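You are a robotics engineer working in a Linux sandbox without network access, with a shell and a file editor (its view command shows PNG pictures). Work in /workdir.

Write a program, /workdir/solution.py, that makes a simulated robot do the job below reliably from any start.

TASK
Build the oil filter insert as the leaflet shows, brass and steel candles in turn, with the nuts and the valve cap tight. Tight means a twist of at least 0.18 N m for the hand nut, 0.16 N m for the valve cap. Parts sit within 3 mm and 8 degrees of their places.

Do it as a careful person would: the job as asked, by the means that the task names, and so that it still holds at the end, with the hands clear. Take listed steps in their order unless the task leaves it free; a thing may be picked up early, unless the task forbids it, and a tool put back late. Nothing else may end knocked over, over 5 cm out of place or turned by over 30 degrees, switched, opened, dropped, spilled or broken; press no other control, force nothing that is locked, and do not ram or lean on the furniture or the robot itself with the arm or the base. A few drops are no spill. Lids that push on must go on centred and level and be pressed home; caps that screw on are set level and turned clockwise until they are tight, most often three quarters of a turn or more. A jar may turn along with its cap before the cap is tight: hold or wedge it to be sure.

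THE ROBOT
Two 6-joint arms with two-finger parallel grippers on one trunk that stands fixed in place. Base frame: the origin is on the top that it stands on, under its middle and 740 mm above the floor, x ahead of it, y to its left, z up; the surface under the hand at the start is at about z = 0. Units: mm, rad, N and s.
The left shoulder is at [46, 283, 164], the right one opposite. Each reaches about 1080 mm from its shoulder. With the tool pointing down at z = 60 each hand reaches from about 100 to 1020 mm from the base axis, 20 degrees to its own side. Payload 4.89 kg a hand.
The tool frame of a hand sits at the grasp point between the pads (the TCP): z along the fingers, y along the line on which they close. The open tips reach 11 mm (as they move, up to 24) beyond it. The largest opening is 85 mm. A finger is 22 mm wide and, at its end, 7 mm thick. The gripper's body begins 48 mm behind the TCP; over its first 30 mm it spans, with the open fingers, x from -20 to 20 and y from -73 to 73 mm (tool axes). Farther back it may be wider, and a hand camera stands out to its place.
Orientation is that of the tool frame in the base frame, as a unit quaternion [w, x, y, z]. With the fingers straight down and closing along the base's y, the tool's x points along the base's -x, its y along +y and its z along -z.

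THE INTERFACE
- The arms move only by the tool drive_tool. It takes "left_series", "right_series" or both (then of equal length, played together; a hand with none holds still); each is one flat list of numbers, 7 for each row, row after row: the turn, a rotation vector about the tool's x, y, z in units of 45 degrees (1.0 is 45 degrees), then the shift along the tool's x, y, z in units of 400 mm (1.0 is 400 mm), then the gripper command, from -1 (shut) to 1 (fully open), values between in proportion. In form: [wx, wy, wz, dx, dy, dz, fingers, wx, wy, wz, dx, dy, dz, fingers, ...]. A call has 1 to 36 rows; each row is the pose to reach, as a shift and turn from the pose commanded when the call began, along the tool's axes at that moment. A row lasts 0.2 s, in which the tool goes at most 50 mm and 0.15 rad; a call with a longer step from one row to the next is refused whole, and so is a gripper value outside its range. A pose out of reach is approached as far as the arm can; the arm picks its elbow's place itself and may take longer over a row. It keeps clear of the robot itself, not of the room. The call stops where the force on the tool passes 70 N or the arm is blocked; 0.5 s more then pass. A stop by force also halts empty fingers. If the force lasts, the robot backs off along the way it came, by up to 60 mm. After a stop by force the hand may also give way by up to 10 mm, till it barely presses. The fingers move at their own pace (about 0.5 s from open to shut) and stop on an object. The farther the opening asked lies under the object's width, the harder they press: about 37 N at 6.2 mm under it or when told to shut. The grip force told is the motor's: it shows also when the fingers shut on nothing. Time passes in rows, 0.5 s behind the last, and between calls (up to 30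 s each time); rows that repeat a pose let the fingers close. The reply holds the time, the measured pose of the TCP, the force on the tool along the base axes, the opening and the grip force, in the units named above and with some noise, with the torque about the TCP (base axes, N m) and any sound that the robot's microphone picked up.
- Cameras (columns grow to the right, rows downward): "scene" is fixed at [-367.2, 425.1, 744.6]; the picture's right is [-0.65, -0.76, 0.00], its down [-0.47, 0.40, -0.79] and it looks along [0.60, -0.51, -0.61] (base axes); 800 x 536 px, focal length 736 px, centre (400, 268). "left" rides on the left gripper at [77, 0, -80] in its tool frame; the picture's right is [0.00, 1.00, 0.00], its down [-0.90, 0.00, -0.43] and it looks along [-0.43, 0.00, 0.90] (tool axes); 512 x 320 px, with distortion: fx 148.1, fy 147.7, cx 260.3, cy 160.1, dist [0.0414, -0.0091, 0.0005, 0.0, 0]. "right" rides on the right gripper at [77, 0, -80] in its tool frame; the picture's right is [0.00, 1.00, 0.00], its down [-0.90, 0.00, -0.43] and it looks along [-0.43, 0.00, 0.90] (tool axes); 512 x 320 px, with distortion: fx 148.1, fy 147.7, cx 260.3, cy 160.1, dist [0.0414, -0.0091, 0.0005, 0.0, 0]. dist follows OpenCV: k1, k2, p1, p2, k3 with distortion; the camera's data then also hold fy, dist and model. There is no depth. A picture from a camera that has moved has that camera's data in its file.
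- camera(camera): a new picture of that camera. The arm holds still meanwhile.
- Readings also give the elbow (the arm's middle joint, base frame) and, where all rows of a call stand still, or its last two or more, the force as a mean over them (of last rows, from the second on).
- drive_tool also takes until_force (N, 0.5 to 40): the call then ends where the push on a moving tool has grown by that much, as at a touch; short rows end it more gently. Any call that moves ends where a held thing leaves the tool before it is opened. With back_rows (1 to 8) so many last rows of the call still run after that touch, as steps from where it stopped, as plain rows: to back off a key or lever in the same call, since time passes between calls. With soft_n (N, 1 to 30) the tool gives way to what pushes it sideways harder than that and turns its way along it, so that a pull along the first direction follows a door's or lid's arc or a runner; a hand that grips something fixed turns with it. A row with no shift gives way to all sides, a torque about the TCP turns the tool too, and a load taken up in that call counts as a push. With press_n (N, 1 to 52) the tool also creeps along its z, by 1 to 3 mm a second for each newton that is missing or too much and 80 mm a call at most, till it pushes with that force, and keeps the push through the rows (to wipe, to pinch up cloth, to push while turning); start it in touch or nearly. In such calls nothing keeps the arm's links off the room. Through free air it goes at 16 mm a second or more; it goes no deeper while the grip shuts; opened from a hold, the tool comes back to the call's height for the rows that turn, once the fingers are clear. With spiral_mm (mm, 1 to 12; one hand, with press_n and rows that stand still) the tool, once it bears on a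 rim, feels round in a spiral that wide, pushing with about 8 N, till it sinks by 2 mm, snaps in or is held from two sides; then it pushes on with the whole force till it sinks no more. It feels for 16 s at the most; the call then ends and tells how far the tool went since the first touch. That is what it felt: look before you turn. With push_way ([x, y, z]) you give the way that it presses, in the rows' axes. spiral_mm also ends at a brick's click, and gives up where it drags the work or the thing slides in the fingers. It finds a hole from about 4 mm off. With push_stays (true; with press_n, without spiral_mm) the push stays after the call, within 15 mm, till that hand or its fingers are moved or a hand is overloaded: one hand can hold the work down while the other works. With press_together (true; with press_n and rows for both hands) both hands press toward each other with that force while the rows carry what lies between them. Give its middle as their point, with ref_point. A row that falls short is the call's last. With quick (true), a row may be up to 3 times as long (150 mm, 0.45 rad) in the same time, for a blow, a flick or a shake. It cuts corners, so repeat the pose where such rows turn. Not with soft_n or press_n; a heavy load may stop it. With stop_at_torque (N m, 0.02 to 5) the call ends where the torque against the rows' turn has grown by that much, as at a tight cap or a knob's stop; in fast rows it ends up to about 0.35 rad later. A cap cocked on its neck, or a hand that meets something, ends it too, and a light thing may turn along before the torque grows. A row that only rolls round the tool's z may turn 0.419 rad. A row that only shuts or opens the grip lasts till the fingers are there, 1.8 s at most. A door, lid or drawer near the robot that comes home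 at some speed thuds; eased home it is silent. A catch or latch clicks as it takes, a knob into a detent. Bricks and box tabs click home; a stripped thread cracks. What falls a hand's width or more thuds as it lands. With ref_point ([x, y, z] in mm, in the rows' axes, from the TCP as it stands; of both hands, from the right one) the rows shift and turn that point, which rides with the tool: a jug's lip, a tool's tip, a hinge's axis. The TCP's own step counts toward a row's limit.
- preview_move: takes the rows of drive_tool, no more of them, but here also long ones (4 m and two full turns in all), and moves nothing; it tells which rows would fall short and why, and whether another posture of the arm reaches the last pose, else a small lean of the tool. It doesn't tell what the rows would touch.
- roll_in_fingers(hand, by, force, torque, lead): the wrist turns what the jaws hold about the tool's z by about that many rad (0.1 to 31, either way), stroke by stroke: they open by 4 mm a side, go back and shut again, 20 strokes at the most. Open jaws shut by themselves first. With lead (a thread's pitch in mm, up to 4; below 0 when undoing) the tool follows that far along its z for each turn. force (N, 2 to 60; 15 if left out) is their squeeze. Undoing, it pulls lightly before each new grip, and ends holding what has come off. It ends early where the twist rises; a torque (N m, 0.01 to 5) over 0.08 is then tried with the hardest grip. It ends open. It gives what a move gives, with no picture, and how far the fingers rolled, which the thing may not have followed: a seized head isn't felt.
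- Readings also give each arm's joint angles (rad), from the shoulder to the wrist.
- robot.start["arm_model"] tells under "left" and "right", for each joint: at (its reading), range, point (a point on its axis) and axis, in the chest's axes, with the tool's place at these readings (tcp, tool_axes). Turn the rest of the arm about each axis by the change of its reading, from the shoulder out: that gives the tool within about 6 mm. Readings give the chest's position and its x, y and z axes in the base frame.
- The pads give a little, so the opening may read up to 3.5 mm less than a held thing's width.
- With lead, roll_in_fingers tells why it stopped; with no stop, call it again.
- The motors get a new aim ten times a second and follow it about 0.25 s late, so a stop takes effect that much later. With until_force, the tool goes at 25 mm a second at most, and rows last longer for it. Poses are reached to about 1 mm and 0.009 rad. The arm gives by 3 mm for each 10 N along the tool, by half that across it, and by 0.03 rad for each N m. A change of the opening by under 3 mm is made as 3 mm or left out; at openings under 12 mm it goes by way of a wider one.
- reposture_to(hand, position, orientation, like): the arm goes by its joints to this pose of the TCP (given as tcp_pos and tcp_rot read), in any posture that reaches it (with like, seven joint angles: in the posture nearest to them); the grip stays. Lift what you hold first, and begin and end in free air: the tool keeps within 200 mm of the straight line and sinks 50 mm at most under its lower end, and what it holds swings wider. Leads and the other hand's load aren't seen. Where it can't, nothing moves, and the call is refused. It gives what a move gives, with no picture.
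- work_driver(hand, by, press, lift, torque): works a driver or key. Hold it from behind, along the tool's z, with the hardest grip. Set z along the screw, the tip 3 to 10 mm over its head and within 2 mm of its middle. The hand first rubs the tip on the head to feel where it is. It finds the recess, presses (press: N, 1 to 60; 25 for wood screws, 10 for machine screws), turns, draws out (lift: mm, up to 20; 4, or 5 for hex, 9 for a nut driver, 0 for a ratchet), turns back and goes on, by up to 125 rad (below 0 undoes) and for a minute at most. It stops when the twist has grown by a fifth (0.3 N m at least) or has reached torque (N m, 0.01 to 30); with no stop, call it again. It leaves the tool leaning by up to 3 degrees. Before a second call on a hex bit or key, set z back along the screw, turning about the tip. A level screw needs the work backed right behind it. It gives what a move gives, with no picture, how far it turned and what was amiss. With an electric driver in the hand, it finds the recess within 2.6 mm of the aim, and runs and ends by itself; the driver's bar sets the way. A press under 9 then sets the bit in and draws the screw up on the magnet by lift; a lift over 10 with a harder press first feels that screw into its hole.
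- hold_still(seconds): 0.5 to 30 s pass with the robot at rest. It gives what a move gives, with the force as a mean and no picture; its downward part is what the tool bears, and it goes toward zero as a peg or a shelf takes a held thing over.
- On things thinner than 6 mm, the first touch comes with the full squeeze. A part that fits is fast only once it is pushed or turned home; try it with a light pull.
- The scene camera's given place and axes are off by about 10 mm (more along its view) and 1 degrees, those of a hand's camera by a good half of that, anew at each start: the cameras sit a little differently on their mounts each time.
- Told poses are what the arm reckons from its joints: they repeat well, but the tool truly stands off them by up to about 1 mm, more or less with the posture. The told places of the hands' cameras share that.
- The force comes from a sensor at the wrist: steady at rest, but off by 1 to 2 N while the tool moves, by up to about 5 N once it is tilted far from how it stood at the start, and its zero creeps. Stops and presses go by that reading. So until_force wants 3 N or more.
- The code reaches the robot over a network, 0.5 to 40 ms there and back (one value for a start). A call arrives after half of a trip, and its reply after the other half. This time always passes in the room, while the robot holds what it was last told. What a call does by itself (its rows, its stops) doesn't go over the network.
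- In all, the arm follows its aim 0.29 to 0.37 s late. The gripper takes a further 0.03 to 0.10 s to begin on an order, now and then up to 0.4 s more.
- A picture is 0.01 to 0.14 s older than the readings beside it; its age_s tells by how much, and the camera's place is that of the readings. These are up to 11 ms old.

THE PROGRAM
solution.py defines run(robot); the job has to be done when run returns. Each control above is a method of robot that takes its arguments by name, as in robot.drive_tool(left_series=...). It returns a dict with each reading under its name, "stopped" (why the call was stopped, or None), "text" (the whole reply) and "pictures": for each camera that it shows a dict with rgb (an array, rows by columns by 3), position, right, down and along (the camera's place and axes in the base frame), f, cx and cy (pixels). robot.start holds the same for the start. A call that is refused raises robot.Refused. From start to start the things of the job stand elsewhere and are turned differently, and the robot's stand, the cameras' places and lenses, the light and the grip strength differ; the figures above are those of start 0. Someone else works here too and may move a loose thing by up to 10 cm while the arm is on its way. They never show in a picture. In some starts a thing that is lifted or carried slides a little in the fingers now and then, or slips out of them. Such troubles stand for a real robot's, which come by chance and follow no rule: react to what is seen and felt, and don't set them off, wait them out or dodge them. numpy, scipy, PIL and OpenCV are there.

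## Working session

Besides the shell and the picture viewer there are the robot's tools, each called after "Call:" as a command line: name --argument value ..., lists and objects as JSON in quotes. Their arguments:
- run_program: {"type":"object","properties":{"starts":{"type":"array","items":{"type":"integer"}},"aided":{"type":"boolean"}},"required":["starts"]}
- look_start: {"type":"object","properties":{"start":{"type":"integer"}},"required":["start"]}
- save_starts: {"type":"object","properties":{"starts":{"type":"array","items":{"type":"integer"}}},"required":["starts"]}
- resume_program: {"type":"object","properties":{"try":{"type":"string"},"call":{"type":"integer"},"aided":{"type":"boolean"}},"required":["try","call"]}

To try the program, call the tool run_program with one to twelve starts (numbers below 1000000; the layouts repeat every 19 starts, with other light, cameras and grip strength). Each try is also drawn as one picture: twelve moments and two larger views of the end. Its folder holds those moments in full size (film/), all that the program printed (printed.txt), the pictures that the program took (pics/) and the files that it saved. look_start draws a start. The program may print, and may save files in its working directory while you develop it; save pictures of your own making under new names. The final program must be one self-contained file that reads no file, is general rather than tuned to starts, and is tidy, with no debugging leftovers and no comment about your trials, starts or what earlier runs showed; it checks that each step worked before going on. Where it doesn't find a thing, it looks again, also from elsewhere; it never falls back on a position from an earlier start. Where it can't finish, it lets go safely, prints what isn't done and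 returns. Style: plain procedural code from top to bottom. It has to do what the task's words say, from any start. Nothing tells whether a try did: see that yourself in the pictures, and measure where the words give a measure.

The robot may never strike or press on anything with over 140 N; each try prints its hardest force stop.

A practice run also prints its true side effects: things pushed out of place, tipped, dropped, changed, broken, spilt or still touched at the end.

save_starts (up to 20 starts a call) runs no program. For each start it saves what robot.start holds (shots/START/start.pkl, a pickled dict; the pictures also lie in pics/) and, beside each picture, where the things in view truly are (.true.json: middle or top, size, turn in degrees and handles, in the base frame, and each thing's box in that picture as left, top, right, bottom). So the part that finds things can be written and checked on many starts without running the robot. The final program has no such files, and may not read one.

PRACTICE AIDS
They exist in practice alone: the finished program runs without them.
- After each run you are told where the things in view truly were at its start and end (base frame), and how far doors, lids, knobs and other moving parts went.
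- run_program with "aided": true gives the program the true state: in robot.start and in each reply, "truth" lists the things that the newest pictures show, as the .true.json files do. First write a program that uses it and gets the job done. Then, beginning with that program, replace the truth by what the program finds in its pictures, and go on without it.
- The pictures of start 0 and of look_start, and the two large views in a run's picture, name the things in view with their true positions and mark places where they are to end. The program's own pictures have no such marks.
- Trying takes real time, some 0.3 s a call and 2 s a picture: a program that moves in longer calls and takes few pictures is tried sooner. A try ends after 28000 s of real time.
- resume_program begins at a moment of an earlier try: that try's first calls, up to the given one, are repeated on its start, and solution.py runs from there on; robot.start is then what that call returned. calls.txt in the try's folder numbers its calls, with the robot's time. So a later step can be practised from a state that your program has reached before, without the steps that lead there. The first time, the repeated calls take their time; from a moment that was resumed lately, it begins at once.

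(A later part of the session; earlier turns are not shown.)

Call:
run_program --starts '[92,93,94,95,96,97,98,99,100,101]'

```text
start 92: the program ran to its end; ended at 1017 s after 614 calls; force stops 0; side effects: none; picture: runs/047_start92/film.png
truly, at the start (base frame, mm): filter base middle [277.0, -76.0, 63.0], turned 6.0 degrees; magnet core middle [479.0, -235.0, 35.0], turned -31.0 degrees; brass filter candle middle [186.0, 59.0, 50.0], turned -89.0 degrees; steel filter candle middle [165.0, -189.0, 50.0], turned -88.0 degrees; brass filter candle middle [283.0, 82.0, 50.0], turned -66.0 degrees; steel filter candle middle [262.0, -202.0, 50.0], turned -95.0 degrees; brass filter candle middle [401.0, 65.0, 50.0], turned -109.0 degrees; steel filter candle middle [375.0, -221.0, 50.0], turned -94.0 degrees; spacer tube middle [457.0, 115.0, 39.0], turned -72.0 degrees; thick washer middle [467.0, -24.0, 16.0], turned -94.0 degrees; spacer tube middle [507.0, 160.0, 39.0], turned -107.0 degrees; thick washer middle [464.0, -79.0, 16.0], turned -94.0 degrees; spacer tube middle [458.0, 261.0, 39.0], turned -57.0 degrees; thick washer middle [460.0, -134.0, 16.0], turned -94.0 degrees; filter top plate middle [298.0, -361.0, 17.0], turned 115.0 degrees; valve poppet middle [408.0, 114.0, 8.0], turned 120.0 degrees
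truly, at the end (base frame, mm): filter base middle [276.0, -77.0, 63.0], turned 6.0 degrees; brass filter candle middle [330.0, -62.0, 59.0], turned -23.0 degrees; steel filter candle middle [308.0, -31.0, 59.0], turned -87.0 degrees; brass filter candle middle [263.0, -131.0, 59.0], turned 44.0 degrees; steel filter candle middle [220.0, -72.0, 59.0], turned -92.0 degrees; brass filter candle middle [237.0, -37.0, 59.0], turned -165.0 degrees; steel filter candle middle [301.0, -127.0, 59.0], turned -66.0 degrees; thick washer middle [270.0, -21.0, 108.0], turned -89.0 degrees; filter top plate middle [275.0, -77.0, 117.0], turned 126.0 degrees; hand nut middle [231.0, -109.0, 117.0], turned -58.0 degrees; hand nut middle [271.0, -21.0, 117.0], turned -47.0 degrees; hand nut middle [327.0, -100.0, 117.0], turned -130.0 degrees; valve cap middle [275.0, -77.0, 135.0], turned -107.0 degrees
The filter insert is built; its nuts and cap are tight.

start 93: the program ran to its end; ended at 1223 s after 743 calls; force stops 0; side effects: none; picture: runs/047_start93/film.png
truly, at the start (base frame, mm): filter base middle [313.0, -125.0, 63.0], turned -91.0 degrees; magnet core middle [432.0, -303.0, 35.0], turned 34.0 degrees; brass filter candle middle [153.0, -78.0, 50.0], turned -70.0 degrees; steel filter candle middle [186.0, -260.0, 50.0], turned -116.0 degrees; brass filter candle middle [298.0, 5.0, 50.0], turned -59.0 degrees; steel filter candle middle [264.0, -272.0, 50.0], turned -71.0 degrees; brass filter candle middle [404.0, -9.0, 50.0], turned -90.0 degrees; steel filter candle middle [317.0, -278.0, 50.0], turned -63.0 degrees; spacer tube middle [381.0, 111.0, 39.0], turned -107.0 degrees; thick washer middle [443.0, -84.0, 16.0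], turned -88.0 degrees; spacer tube middle [434.0, 144.0, 39.0], turned -112.0 degrees; thick washer middle [445.0, -139.0, 16.0], turned -88.0 degrees; spacer tube middle [490.0, 160.0, 39.0], turned -114.0 degrees; thick washer middle [447.0, -194.0, 16.0], turned -88.0 degrees; filter top plate middle [350.0, -484.0, 17.0], turned 173.0 degrees; valve poppet middle [251.0, 82.0, 8.0], turned -41.0 degrees
truly, at the end (base frame, mm): filter base middle [313.0, -124.0, 63.0], turned -92.0 degrees; brass filter candle middle [358.0, -91.0, 59.0], turned 127.0 degrees; steel filter candle middle [326.0, -70.0, 59.0], turned -146.0 degrees; brass filter candle middle [321.0, -179.0, 59.0], turned 35.0 degrees; steel filter candle middle [355.0, -162.0, 59.0], turned -171.0 degrees; brass filter candle middle [262.0, -103.0, 59.0], turned -31.0 degrees; steel filter candle middle [260.0, -141.0, 59.0], turned -105.0 degrees; thick washer middle [288.0, -74.0, 108.0], turned -77.0 degrees; filter top plate middle [313.0, -125.0, 117.0], turned 147.0 degrees; hand nut middle [287.0, -75.0, 117.0], turned 40.0 degrees; hand nut middle [283.0, -172.0, 117.0], turned -66.0 degrees; hand nut middle [369.0, -127.0, 117.0], turned -134.0 degrees; valve cap middle [313.0, -125.0, 135.0], turned 151.0 degrees
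The filter insert is built; its nuts and cap are tight.

start 94: the program ran to its end; ended at 1343 s after 797 calls; force stops 0; side effects: none; picture: runs/047_start94/film.png
truly, at the start (base frame, mm): filter base middle [334.0, -129.0, 63.0], turned -93.0 degrees; magnet core middle [463.0, -265.0, 35.0], turned 158.0 degrees; brass filter candle middle [215.0, -113.0, 50.0], turned -62.0 degrees; steel filter candle middle [252.0, -306.0, 50.0], turned -82.0 degrees; brass filter candle middle [261.0, -3.0, 50.0], turned -90.0 degrees; steel filter candle middle [313.0, -287.0, 50.0], turned -103.0 degrees; brass filter candle middle [359.0, 35.0, 50.0], turned -60.0 degrees; steel filter candle middle [415.0, -288.0, 50.0], turned -111.0 degrees; spacer tube middle [297.0, 82.0, 39.0], turned -90.0 degrees; thick washer middle [465.0, -70.0, 16.0], turned -90.0 degrees; spacer tube middle [487.0, 113.0, 39.0], turned -79.0 degrees; thick washer middle [465.0, -125.0, 16.0], turned -90.0 degrees; spacer tube middle [322.0, 241.0, 39.0], turned -93.0 degrees; thick washer middle [465.0, -180.0, 16.0], turned -90.0 degrees; filter top plate middle [314.0, -440.0, 17.0], turned -154.0 degrees; valve poppet middle [572.0, 102.0, 8.0], turned -97.0 degrees
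truly, at the end (base frame, mm): filter base middle [334.0, -129.0, 63.0], turned -93.0 degrees; brass filter candle middle [283.0, -107.0, 59.0], turned -59.0 degrees; steel filter candle middle [347.0, -75.0, 59.0], turned -53.0 degrees; brass filter candle middle [379.0, -96.0, 59.0], turned 81.0 degrees; steel filter candle middle [375.0, -167.0, 59.0], turned -33.0 degrees; brass filter candle middle [341.0, -185.0, 59.0], turned 56.0 degrees; steel filter candle middle [281.0, -146.0, 59.0], turned -53.0 degrees; thick washer middle [303.0, -176.0, 108.0], turned -26.0 degrees; thick washer middle [390.0, -132.0, 108.0], turned 56.0 degrees; filter top plate middle [334.0, -129.0, 117.0], turned 147.0 degrees; valve poppet middle [333.0, -129.0, 114.0], turned -100.0 degrees; hand nut middle [390.0, -132.0, 117.0], turned -40.0 degrees; hand nut middle [304.0, -176.0, 117.0], turned -127.0 degrees; hand nut middle [309.0, -79.0, 117.0], turned -141.0 degrees; valve cap middle [334.0, -129.0, 135.0], turned -48.0 degrees
The filter insert is built; its nuts and cap are tight.

start 95: the program ran to its end; ended at 1055 s after 610 calls; force stops 0; side effects: none; picture: runs/047_start95/film.png
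truly, at the start (base frame, mm): filter base middle [309.0, -119.0, 63.0], turned -96.0 degrees; magnet core middle [448.0, -292.0, 35.0], turned 142.0 degrees; brass filter candle middle [232.0, 3.0, 50.0], turned -91.0 degrees; steel filter candle middle [307.0, -290.0, 50.0], turned -99.0 degrees; brass filter candle middle [312.0, 20.0, 50.0], turned -65.0 degrees; steel filter candle middle [244.0, -238.0, 50.0], turned -105.0 degrees; brass filter candle middle [401.0, -8.0, 50.0], turned -94.0 degrees; steel filter candle middle [378.0, -308.0, 50.0], turned -68.0 degrees; spacer tube middle [508.0, -26.0, 39.0], turned -118.0 degrees; thick washer middle [455.0, -104.0, 16.0], turned -93.0 degrees; spacer tube middle [300.0, 65.0, 39.0], turned -61.0 degrees; thick washer middle [452.0, -159.0, 16.0], turned -93.0 degrees; thick washer middle [449.0, -213.0, 16.0], turned -93.0 degrees; filter top plate middle [256.0, -448.0, 17.0], turned 154.0 degrees; valve poppet middle [186.0, 13.0, 8.0], turned -67.0 degrees; valve spring middle [74.0, 113.0, 10.0], turned 1.0 degrees
truly, at the end (base frame, mm): filter base middle [309.0, -119.0, 63.0], turned -96.0 degrees; brass filter candle middle [314.0, -175.0, 59.0], turned 30.0 degrees; steel filter candle middle [348.0, -159.0, 59.0], turned 13.0 degrees; brass filter candle middle [355.0, -88.0, 59.0], turned -29.0 degrees; steel filter candle middle [324.0, -65.0, 59.0], turned -70.0 degrees; brass filter candle middle [259.0, -95.0, 59.0], turned -82.0 degrees; steel filter candle middle [255.0, -133.0, 59.0], turned -121.0 degrees; spacer tube middle [287.0, -69.0, 61.0], turned -14.0 degrees; thick washer middle [287.0, -68.0, 108.0], turned -87.0 degrees; filter top plate middle [310.0, -119.0, 117.0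], turned 144.0 degrees; hand nut middle [286.0, -68.0, 117.0], turned 33.0 degrees; hand nut middle [365.0, -124.0, 117.0], turned -42.0 degrees; hand nut middle [277.0, -165.0, 117.0], turned -121.0 degrees; valve cap middle [310.0, -119.0, 135.0], turned 165.0 degrees
The filter insert is built; its nuts and cap are tight.

start 96: the program ran to its end; ended at 1139 s after 658 calls; force stops 0; side effects: none; picture: runs/047_start96/film.png
truly, at the start (base frame, mm): filter base middle [315.0, -125.0, 63.0], turned -92.0 degrees; magnet core middle [442.0, -328.0, 35.0], turned -25.0 degrees; brass filter candle middle [321.0, 41.0, 50.0], turned -96.0 degrees; steel filter candle middle [168.0, -228.0, 50.0], turned -120.0 degrees; brass filter candle middle [347.0, -14.0, 50.0], turned -89.0 degrees; steel filter candle middle [311.0, -252.0, 50.0], turned -102.0 degrees; brass filter candle middle [371.0, 43.0, 50.0], turned -103.0 degrees; steel filter candle middle [378.0, -261.0, 50.0], turned -96.0 degrees; spacer tube middle [480.0, 71.0, 39.0], turned -98.0 degrees; thick washer middle [460.0, -9.0, 16.0], turned -87.0 degrees; spacer tube middle [499.0, 133.0, 39.0], turned -104.0 degrees; thick washer middle [462.0, -64.0, 16.0], turned -87.0 degrees; spacer tube middle [358.0, 106.0, 39.0], turned -84.0 degrees; thick washer middle [465.0, -119.0, 16.0], turned -87.0 degrees; filter top plate middle [287.0, -375.0, 17.0], turned -91.0 degrees; valve poppet middle [614.0, 79.0, 8.0], turned 114.0 degrees
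truly, at the end (base frame, mm): filter base middle [315.0, -125.0, 63.0], turned -92.0 degrees; brass filter candle middle [322.0, -180.0, 59.0], turned 28.0 degrees; steel filter candle middle [327.0, -71.0, 59.0], turned -149.0 degrees; brass filter candle middle [263.0, -103.0, 59.0], turned -173.0 degrees; brass filter candle middle [360.0, -91.0, 59.0], turned 85.0 degrees; steel filter candle middle [261.0, -142.0, 59.0], turned -119.0 degrees; thick washer middle [370.0, -128.0, 108.0], turned -14.0 degrees; filter top plate middle [314.0, -126.0, 117.0], turned -93.0 degrees; valve spring middle [315.0, -125.0, 132.0], turned -73.0 degrees; hand nut middle [289.0, -75.0, 117.0], turned -147.0 degrees; hand nut middle [285.0, -172.0, 117.0], turned 143.0 degrees; hand nut middle [371.0, -127.0, 117.0], turned 161.0 degrees; valve cap middle [314.0, -126.0, 135.0], turned -137.0 degrees
The filter insert is built; its nuts and cap are tight.

start 97: the program ran to its end; ended at 1049 s after 642 calls; force stops 0; side effects: none; picture: runs/047_start97/film.png
truly, at the start (base frame, mm): filter base middle [300.0, 75.0, 63.0], turned 3.0 degrees; magnet core middle [262.0, -112.0, 35.0], turned -62.0 degrees; brass filter candle middle [168.0, 73.0, 50.0], turned -104.0 degrees; steel filter candle middle [191.0, 28.0, 50.0], turned -96.0 degrees; brass filter candle middle [302.0, 234.0, 50.0], turned -123.0 degrees; steel filter candle middle [302.0, -61.0, 50.0], turned -56.0 degrees; brass filter candle middle [399.0, 216.0, 50.0], turned -66.0 degrees; steel filter candle middle [405.0, -89.0, 50.0], turned -112.0 degrees; spacer tube middle [330.0, 339.0, 39.0], turned -114.0 degrees; thick washer middle [454.0, 109.0, 16.0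], turned -97.0 degrees; spacer tube middle [389.0, 368.0, 39.0], turned -59.0 degrees; thick washer middle [447.0, 54.0, 16.0], turned -97.0 degrees; spacer tube middle [378.0, 262.0, 39.0], turned -95.0 degrees; thick washer middle [440.0, 0.0, 16.0], turned -97.0 degrees; filter top plate middle [191.0, -253.0, 17.0], turned -134.0 degrees; valve poppet middle [83.0, 108.0, 8.0], turned -20.0 degrees
truly, at the end (base frame, mm): filter base middle [300.0, 75.0, 63.0], turned 3.0 degrees; brass filter candle middle [355.0, 87.0, 59.0], turned -174.0 degrees; steel filter candle middle [333.0, 120.0, 59.0], turned 18.0 degrees; brass filter candle middle [262.0, 116.0, 59.0], turned -127.0 degrees; steel filter candle middle [244.0, 82.0, 59.0], turned -19.0 degrees; brass filter candle middle [283.0, 22.0, 59.0], turned 92.0 degrees; steel filter candle middle [321.0, 23.0, 59.0], turned 141.0 degrees; spacer tube middle [253.0, 45.0, 61.0], turned -88.0 degrees; thick washer middle [349.0, 49.0, 108.0], turned 169.0 degrees; filter top plate middle [299.0, 74.0, 117.0], turned -117.0 degrees; hand nut middle [253.0, 45.0, 117.0], turned -102.0 degrees; hand nut middle [297.0, 131.0, 117.0], turned 15.0 degrees; hand nut middle [349.0, 49.0, 117.0], turned -114.0 degrees; valve cap middle [299.0, 74.0, 135.0], turned 149.0 degrees
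The filter insert is built; its nuts and cap are tight.

start 98: the program ran to its end; ended at 742 s after 591 calls; force stops 0; side effects: none; picture: runs/047_start98/film.png
truly, at the start (base frame, mm): filter base middle [282.0, -138.0, 63.0], turned -91.0 degrees; magnet core middle [443.0, -393.0, 35.0], turned -163.0 degrees; brass filter candle middle [121.0, -124.0, 50.0], turned -117.0 degrees; steel filter candle middle [238.0, -274.0, 50.0], turned -111.0 degrees; brass filter candle middle [275.0, -28.0, 50.0], turned -60.0 degrees; steel filter candle middle [309.0, -289.0, 50.0], turned -67.0 degrees; brass filter candle middle [387.0, 44.0, 50.0], turned -81.0 degrees; steel filter candle middle [352.0, -272.0, 50.0], turned -93.0 degrees; spacer tube middle [454.0, 52.0, 39.0], turned -114.0 degrees; thick washer middle [433.0, -105.0, 16.0], turned -82.0 degrees; spacer tube middle [313.0, 177.0, 39.0], turned -74.0 degrees; thick washer middle [441.0, -159.0, 16.0], turned -82.0 degrees; spacer tube middle [478.0, 93.0, 39.0], turned -82.0 degrees; thick washer middle [448.0, -214.0, 16.0], turned -82.0 degrees; filter top plate middle [303.0, -435.0, 17.0], turned -25.0 degrees; valve poppet middle [311.0, 242.0, 8.0], turned -58.0 degrees
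truly, at the end (base frame, mm): filter base middle [282.0, -138.0, 63.0], turned -91.0 degrees; magnet core middle [282.0, -139.0, 45.0], turned -147.0 degrees; brass filter candle middle [291.0, -194.0, 60.0], turned 111.0 degrees; steel filter candle middle [238.0, -274.0, 50.0], turned -111.0 degrees; brass filter candle middle [242.0, -163.0, 33.0], turned -27.0 degrees; steel filter candle middle [309.0, -289.0, 50.0], turned -67.0 degrees; brass filter candle middle [229.0, -119.0, 60.0], turned -76.0 degrees; steel filter candle middle [352.0, -272.0, 50.0], turned -93.0 degrees; spacer tube middle [454.0, 52.0, 39.0], turned -114.0 degrees; thick washer middle [433.0, -105.0, 16.0], turned -82.0 degrees; spacer tube middle [313.0, 177.0, 39.0], turned -74.0 degrees; thick washer middle [441.0, -159.0, 16.0], turned -82.0 degrees; spacer tube middle [478.0, 93.0, 39.0], turned -82.0 degrees; thick washer middle [448.0, -214.0, 16.0], turned -82.0 degrees; filter top plate middle [303.0, -435.0, 17.0], turned -25.0 degrees; valve poppet middle [311.0, 242.0, 8.0], turned -58.0 degrees
Not done: a brass candle could not be fitted. Not in place: brass candle, steel candle, steel candle, steel candle, spacer, spacer, spacer, plate, washer, washer, washer, nut, nut, nut, poppet, spring, cap.

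start 99: the program ran to its end; ended at 1048 s after 625 calls; force stops 0; side effects: none; picture: runs/047_start99/film.png
truly, at the start (base frame, mm): filter base middle [332.0, -110.0, 63.0], turned -92.0 degrees; magnet core middle [469.0, -304.0, 35.0], turned -77.0 degrees; brass filter candle middle [209.0, -89.0, 50.0], turned -72.0 degrees; steel filter candle middle [216.0, -133.0, 50.0], turned -71.0 degrees; brass filter candle middle [318.0, 7.0, 50.0], turned -93.0 degrees; steel filter candle middle [183.0, -185.0, 50.0], turned -66.0 degrees; brass filter candle middle [376.0, 0.0, 50.0], turned -61.0 degrees; steel filter candle middle [356.0, -274.0, 50.0], turned -122.0 degrees; spacer tube middle [517.0, 52.0, 39.0], turned -54.0 degrees; thick washer middle [462.0, -59.0, 16.0], turned -90.0 degrees; spacer tube middle [455.0, 108.0, 39.0], turned -71.0 degrees; thick washer middle [462.0, -114.0, 16.0], turned -90.0 degrees; spacer tube middle [312.0, 174.0, 39.0], turned -87.0 degrees; thick washer middle [462.0, -169.0, 16.0], turned -90.0 degrees; filter top plate middle [341.0, -394.0, 17.0], turned 11.0 degrees; valve poppet middle [452.0, 177.0, 8.0], turned 114.0 degrees
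truly, at the end (base frame, mm): filter base middle [332.0, -110.0, 63.0], turned -92.0 degrees; brass filter candle middle [376.0, -75.0, 59.0], turned 95.0 degrees; steel filter candle middle [375.0, -147.0, 59.0], turned -36.0 degrees; brass filter candle middle [340.0, -165.0, 59.0], turned -5.0 degrees; brass filter candle middle [280.0, -88.0, 59.0], turned -53.0 degrees; steel filter candle middle [279.0, -127.0, 59.0], turned -72.0 degrees; spacer tube middle [306.0, -61.0, 61.0], turned -37.0 degrees; thick washer middle [306.0, -61.0, 108.0], turned -82.0 degrees; filter top plate middle [333.0, -110.0, 117.0], turned 28.0 degrees; hand nut middle [306.0, -60.0, 117.0], turned -18.0 degrees; hand nut middle [388.0, -111.0, 117.0], turned -151.0 degrees; hand nut middle [303.0, -157.0, 117.0], turned -167.0 degrees; valve cap middle [333.0, -110.0, 135.0], turned 0.0 degrees
The filter insert is built; its nuts and cap are tight.

start 100: the program ran to its end; ended at 949 s after 718 calls; force stops 0; side effects: none; picture: runs/047_start100/film.png
truly, at the start (base frame, mm): filter base middle [309.0, -67.0, 63.0], turned -81.0 degrees; magnet core middle [115.0, -231.0, 35.0], turned -55.0 degrees; brass filter candle middle [140.0, 8.0, 50.0], turned -52.0 degrees; steel filter candle middle [290.0, -255.0, 50.0], turned -106.0 degrees; brass filter candle middle [342.0, 67.0, 50.0], turned -68.0 degrees; steel filter candle middle [263.0, -190.0, 50.0], turned -121.0 degrees; brass filter candle middle [406.0, 55.0, 50.0], turned -82.0 degrees; steel filter candle middle [376.0, -224.0, 50.0], turned -93.0 degrees; spacer tube middle [293.0, 102.0, 39.0], turned -103.0 degrees; thick washer middle [467.0, -17.0, 16.0], turned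 -91.0 degrees; spacer tube middle [455.0, 157.0, 39.0], turned -64.0 degrees; thick washer middle [466.0, -72.0, 16.0], turned -91.0 degrees; spacer tube middle [491.0, 159.0, 39.0], turned -93.0 degrees; thick washer middle [465.0, -127.0, 16.0], turned -91.0 degrees; filter top plate middle [363.0, -391.0, 17.0], turned -43.0 degrees; valve poppet middle [150.0, -38.0, 8.0], turned -153.0 degrees
truly, at the end (base frame, mm): filter base middle [309.0, -67.0, 63.0], turned -81.0 degrees; magnet core middle [309.0, -67.0, 45.0], turned -110.0 degrees; brass filter candle middle [328.0, -120.0, 60.0], turned 55.0 degrees; steel filter candle middle [358.0, -96.0, 60.0], turned 6.0 degrees; brass filter candle middle [254.0, -56.0, 60.0], turned 19.0 degrees; steel filter candle middle [310.0, -11.0, 60.0], turned 139.0 degrees; brass filter candle middle [346.0, -24.0, 60.0], turned -145.0 degrees; steel filter candle middle [260.0, -94.0, 60.0], turned -126.0 degrees; spacer tube middle [364.0, -58.0, 61.0], turned -33.0 degrees; thick washer middle [467.0, -17.0, 16.0], turned -91.0 degrees; spacer tube middle [665.0, 101.0, 9.0], turned 0.0 degrees; thick washer middle [466.0, -72.0, 16.0], turned -91.0 degrees; spacer tube middle [275.0, -23.0, 61.0], turned -66.0 degrees; thick washer middle [465.0, -127.0, 16.0], turned -91.0 degrees; filter top plate middle [363.0, -391.0, 17.0], turned -43.0 degrees; valve poppet middle [150.0, -38.0, 8.0], turned -153.0 degrees
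Not done: a spacer could not be fitted. Not in place: spacer, plate, washer, washer, washer, nut, nut, nut, poppet, spring, cap.

start 101: the program ran to its end; ended at 1082 s after 617 calls; force stops 0; side effects: none; picture: runs/047_start101/film.png
truly, at the start (base frame, mm): filter base middle [281.0, -145.0, 63.0], turned 93.0 degrees; magnet core middle [401.0, -330.0, 35.0], turned -30.0 degrees; brass filter candle middle [139.0, -122.0, 50.0], turned -70.0 degrees; steel filter candle middle [144.0, -198.0, 50.0], turned -88.0 degrees; brass filter candle middle [341.0, 30.0, 50.0], turned -107.0 degrees; steel filter candle middle [397.0, -193.0, 50.0], turned -108.0 degrees; brass filter candle middle [275.0, 70.0, 50.0], turned -84.0 degrees; steel filter candle middle [343.0, -280.0, 50.0], turned -74.0 degrees; spacer tube middle [528.0, 20.0, 39.0], turned -67.0 degrees; thick washer middle [464.0, -55.0, 16.0], turned -93.0 degrees; spacer tube middle [326.0, 148.0, 39.0], turned -123.0 degrees; thick washer middle [462.0, -110.0, 16.0], turned -93.0 degrees; spacer tube middle [350.0, 81.0, 39.0], turned -92.0 degrees; thick washer middle [459.0, -165.0, 16.0], turned -93.0 degrees; filter top plate middle [256.0, -399.0, 17.0], turned 13.0 degrees; valve poppet middle [477.0, 237.0, 8.0], turned 19.0 degrees
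truly, at the end (base frame, mm): filter base middle [281.0, -145.0, 63.0], turned 92.0 degrees; brass filter candle middle [269.0, -89.0, 59.0], turned -53.0 degrees; steel filter candle middle [332.0, -124.0, 59.0], turned -40.0 degrees; brass filter candle middle [334.0, -162.0, 59.0], turned -88.0 degrees; steel filter candle middle [273.0, -200.0, 59.0], turned -103.0 degrees; brass filter candle middle [239.0, -182.0, 59.0], turned 30.0 degrees; steel filter candle middle [236.0, -110.0, 59.0], turned -108.0 degrees; thick washer middle [306.0, -95.0, 108.0], turned -115.0 degrees; thick washer middle [310.0, -192.0, 108.0], turned -71.0 degrees; filter top plate middle [281.0, -145.0, 117.0], turned -28.0 degrees; hand nut middle [225.0, -147.0, 117.0], turned 10.0 degrees; hand nut middle [311.0, -192.0, 117.0], turned 135.0 degrees; hand nut middle [307.0, -95.0, 117.0], turned 19.0 degrees; valve cap middle [281.0, -145.0, 135.0], turned -168.0 degrees
The filter insert is built; its nuts and cap are tight.
```

```bash
cd /workdir && ls src dev && wc -l src/* && cat build.sh clean.sh dev/tail.py && ls runs/047_start98 runs/047_start98/pics | head -30
```

```text
dev:
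again.py
cal.pkl
common0.py
dl.sh
drops.py
fit.py
geo.py
helpers.py
inject.py
lg.sh
looks.py
m1.py
off.py
parts.pkl
rv.py
sc0.png
sc1.png
sc2.png
sc3.png
sc4.png
shots11.py
sum.sh
survey_collect.py
t1.py
t2.py
t_all.py
t_cal.py
t_det.py
t_det2.py
t_edges.py
t_false.py
t_held.py
t_lie.py
t_rack.py
t_room.py
t_sur.py
tail.py
truth.py
v1.png
v2.png
x.py
x1.npy

src:
10_head.py
20_camera.py
30_base.py
40_parts.py
50_motion.py
60_survey.py
70_pick.py
80_place.py
90_run.py
  114 src/10_head.py
  216 src/20_camera.py
   60 src/30_base.py
  223 src/40_parts.py
  308 src/50_motion.py
  201 src/60_survey.py
  251 src/70_pick.py
  320 src/80_place.py
   47 src/90_run.py
 1740 total
#!/bin/bash
# ./build.sh [dev tail files...]  -> solution.py
cd /workdir; cat src/[0-9]*.py "$@" > solution.py
#!/bin/bash
cd /workdir; cat src/[0-9]*.py | grep -vE '^\s*(log\(|checkpoint\(\))' | python3 -c "
import sys,re
s=sys.stdin.read()
s=re.sub(r'\n+(# -{20,} )', r'\n\n\n\1', s)
s=s.replace(\"in STEPS[len(job[\\\"built\\\"]):]:\", \"in STEPS:\")
sys.stdout.write(s)" > solution.py


# ======== development only
import pickle, time, os, traceback
np.set_printoptions(precision=2, suppress=True, linewidth=200)
DEV = {"calls": 0, "t0": time.time(), "file": None}
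def log(*a):
    if a[0] == "   roll 0.07": return
    if DEV["file"] is None: DEV["file"] = open("log.txt", "w")
    print("[%d]" % DEV["calls"], *[("%.2f" % x if isinstance(x, (float, np.floating)) else x) for x in a], file=DEV["file"], flush=True)
def checkpoint(tag=None):
    name = "cp%s.pkl" % (tag or len(job["built"]))
    pickle.dump((DEV["calls"], {k: v for k, v in now.items() if k != "pictures"}, aim, (None, camera_casts), job, calibration), open(name, "wb"))
    log("== checkpoint", name, "clock", now.get("clock"), "real %.0f" % (time.time() - DEV["t0"]))
class Counted:
    def __init__(s, r): s.r = r; s.start = r.start; s.Refused = r.Refused
    def __getattr__(s, n):
        def f(**k):
            DEV["calls"] += 1
            r = getattr(s.r, n)(**k)
            if n == "preview_move" and "fall short" in r["text"]: log("  preview:", r["text"][:230].replace("\n", " "))
            if n == "camera": DEV["raw"] = r["pictures"][k["camera"]]["rgb"]
            extra = {a: b for a, b in r.items() if not a.startswith(("left_", "right_", "chest", "right ", "left ")) and a not in ("stopped", "text", "clock", "pictures")}
            extra = {a: b for a, b in extra.items() if a not in ("truth", "taken", "every row is in reach", "head pan, tilt") and not a.startswith(("row","stopped in"))}
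            if extra: log("EXTRA", extra)
            return r
        return f
_look = look
def look(robot, hand):
    v = _look(robot, hand)
    pickle.dump(({**{k: x for k, x in v.items() if k not in ("tone", "free", "rgb")}, "raw": DEV["raw"]}, DEV["calls"], job, calibration), open("v%04d.pkl" % DEV["calls"], "wb"))
    return v
def restore(path):
    c, n, a, m, j, cal = pickle.load(open(path, "rb"))
    DEV["calls"] = c; now.update(n); aim.update(a); camera_casts.update(m[1]); job.update(j); calibration.update(cal)
    job.setdefault("blank", [])
    for p in job["loose"]: p.setdefault("way", None); p.setdefault("flipped", False); p.setdefault("doubt", False)
_run = run
def run(robot):
    try: _run(Counted(robot))
    except Exception: log("CRASH", traceback.format_exc()); raise
    log("end clock", now.get("clock"), "real %.0f" % (time.time() - DEV["t0"]))
    checkpoint("end")
def resumed(robot, path):
    robot = Counted(robot); restore(path)
    try: finish(robot, build(robot))
    except Exception: log("CRASH", traceback.format_exc()); raise
    checkpoint("end")
runs/047_start98:
calls.txt
film
film.png
pics
printed.txt
solution.py

runs/047_start98/pics:
000_left.json
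000_left.png
000_right.json
000_right.png
000_scene.json
000_scene.png
006_left.json
006_left.png
010_left.json
010_left.png
013_left.json
013_left.png
016_left.json
016_left.png
020_left.json
020_left.png
023_left.json
023_left.png
027_left.json
027_left.png
032_right.json
```

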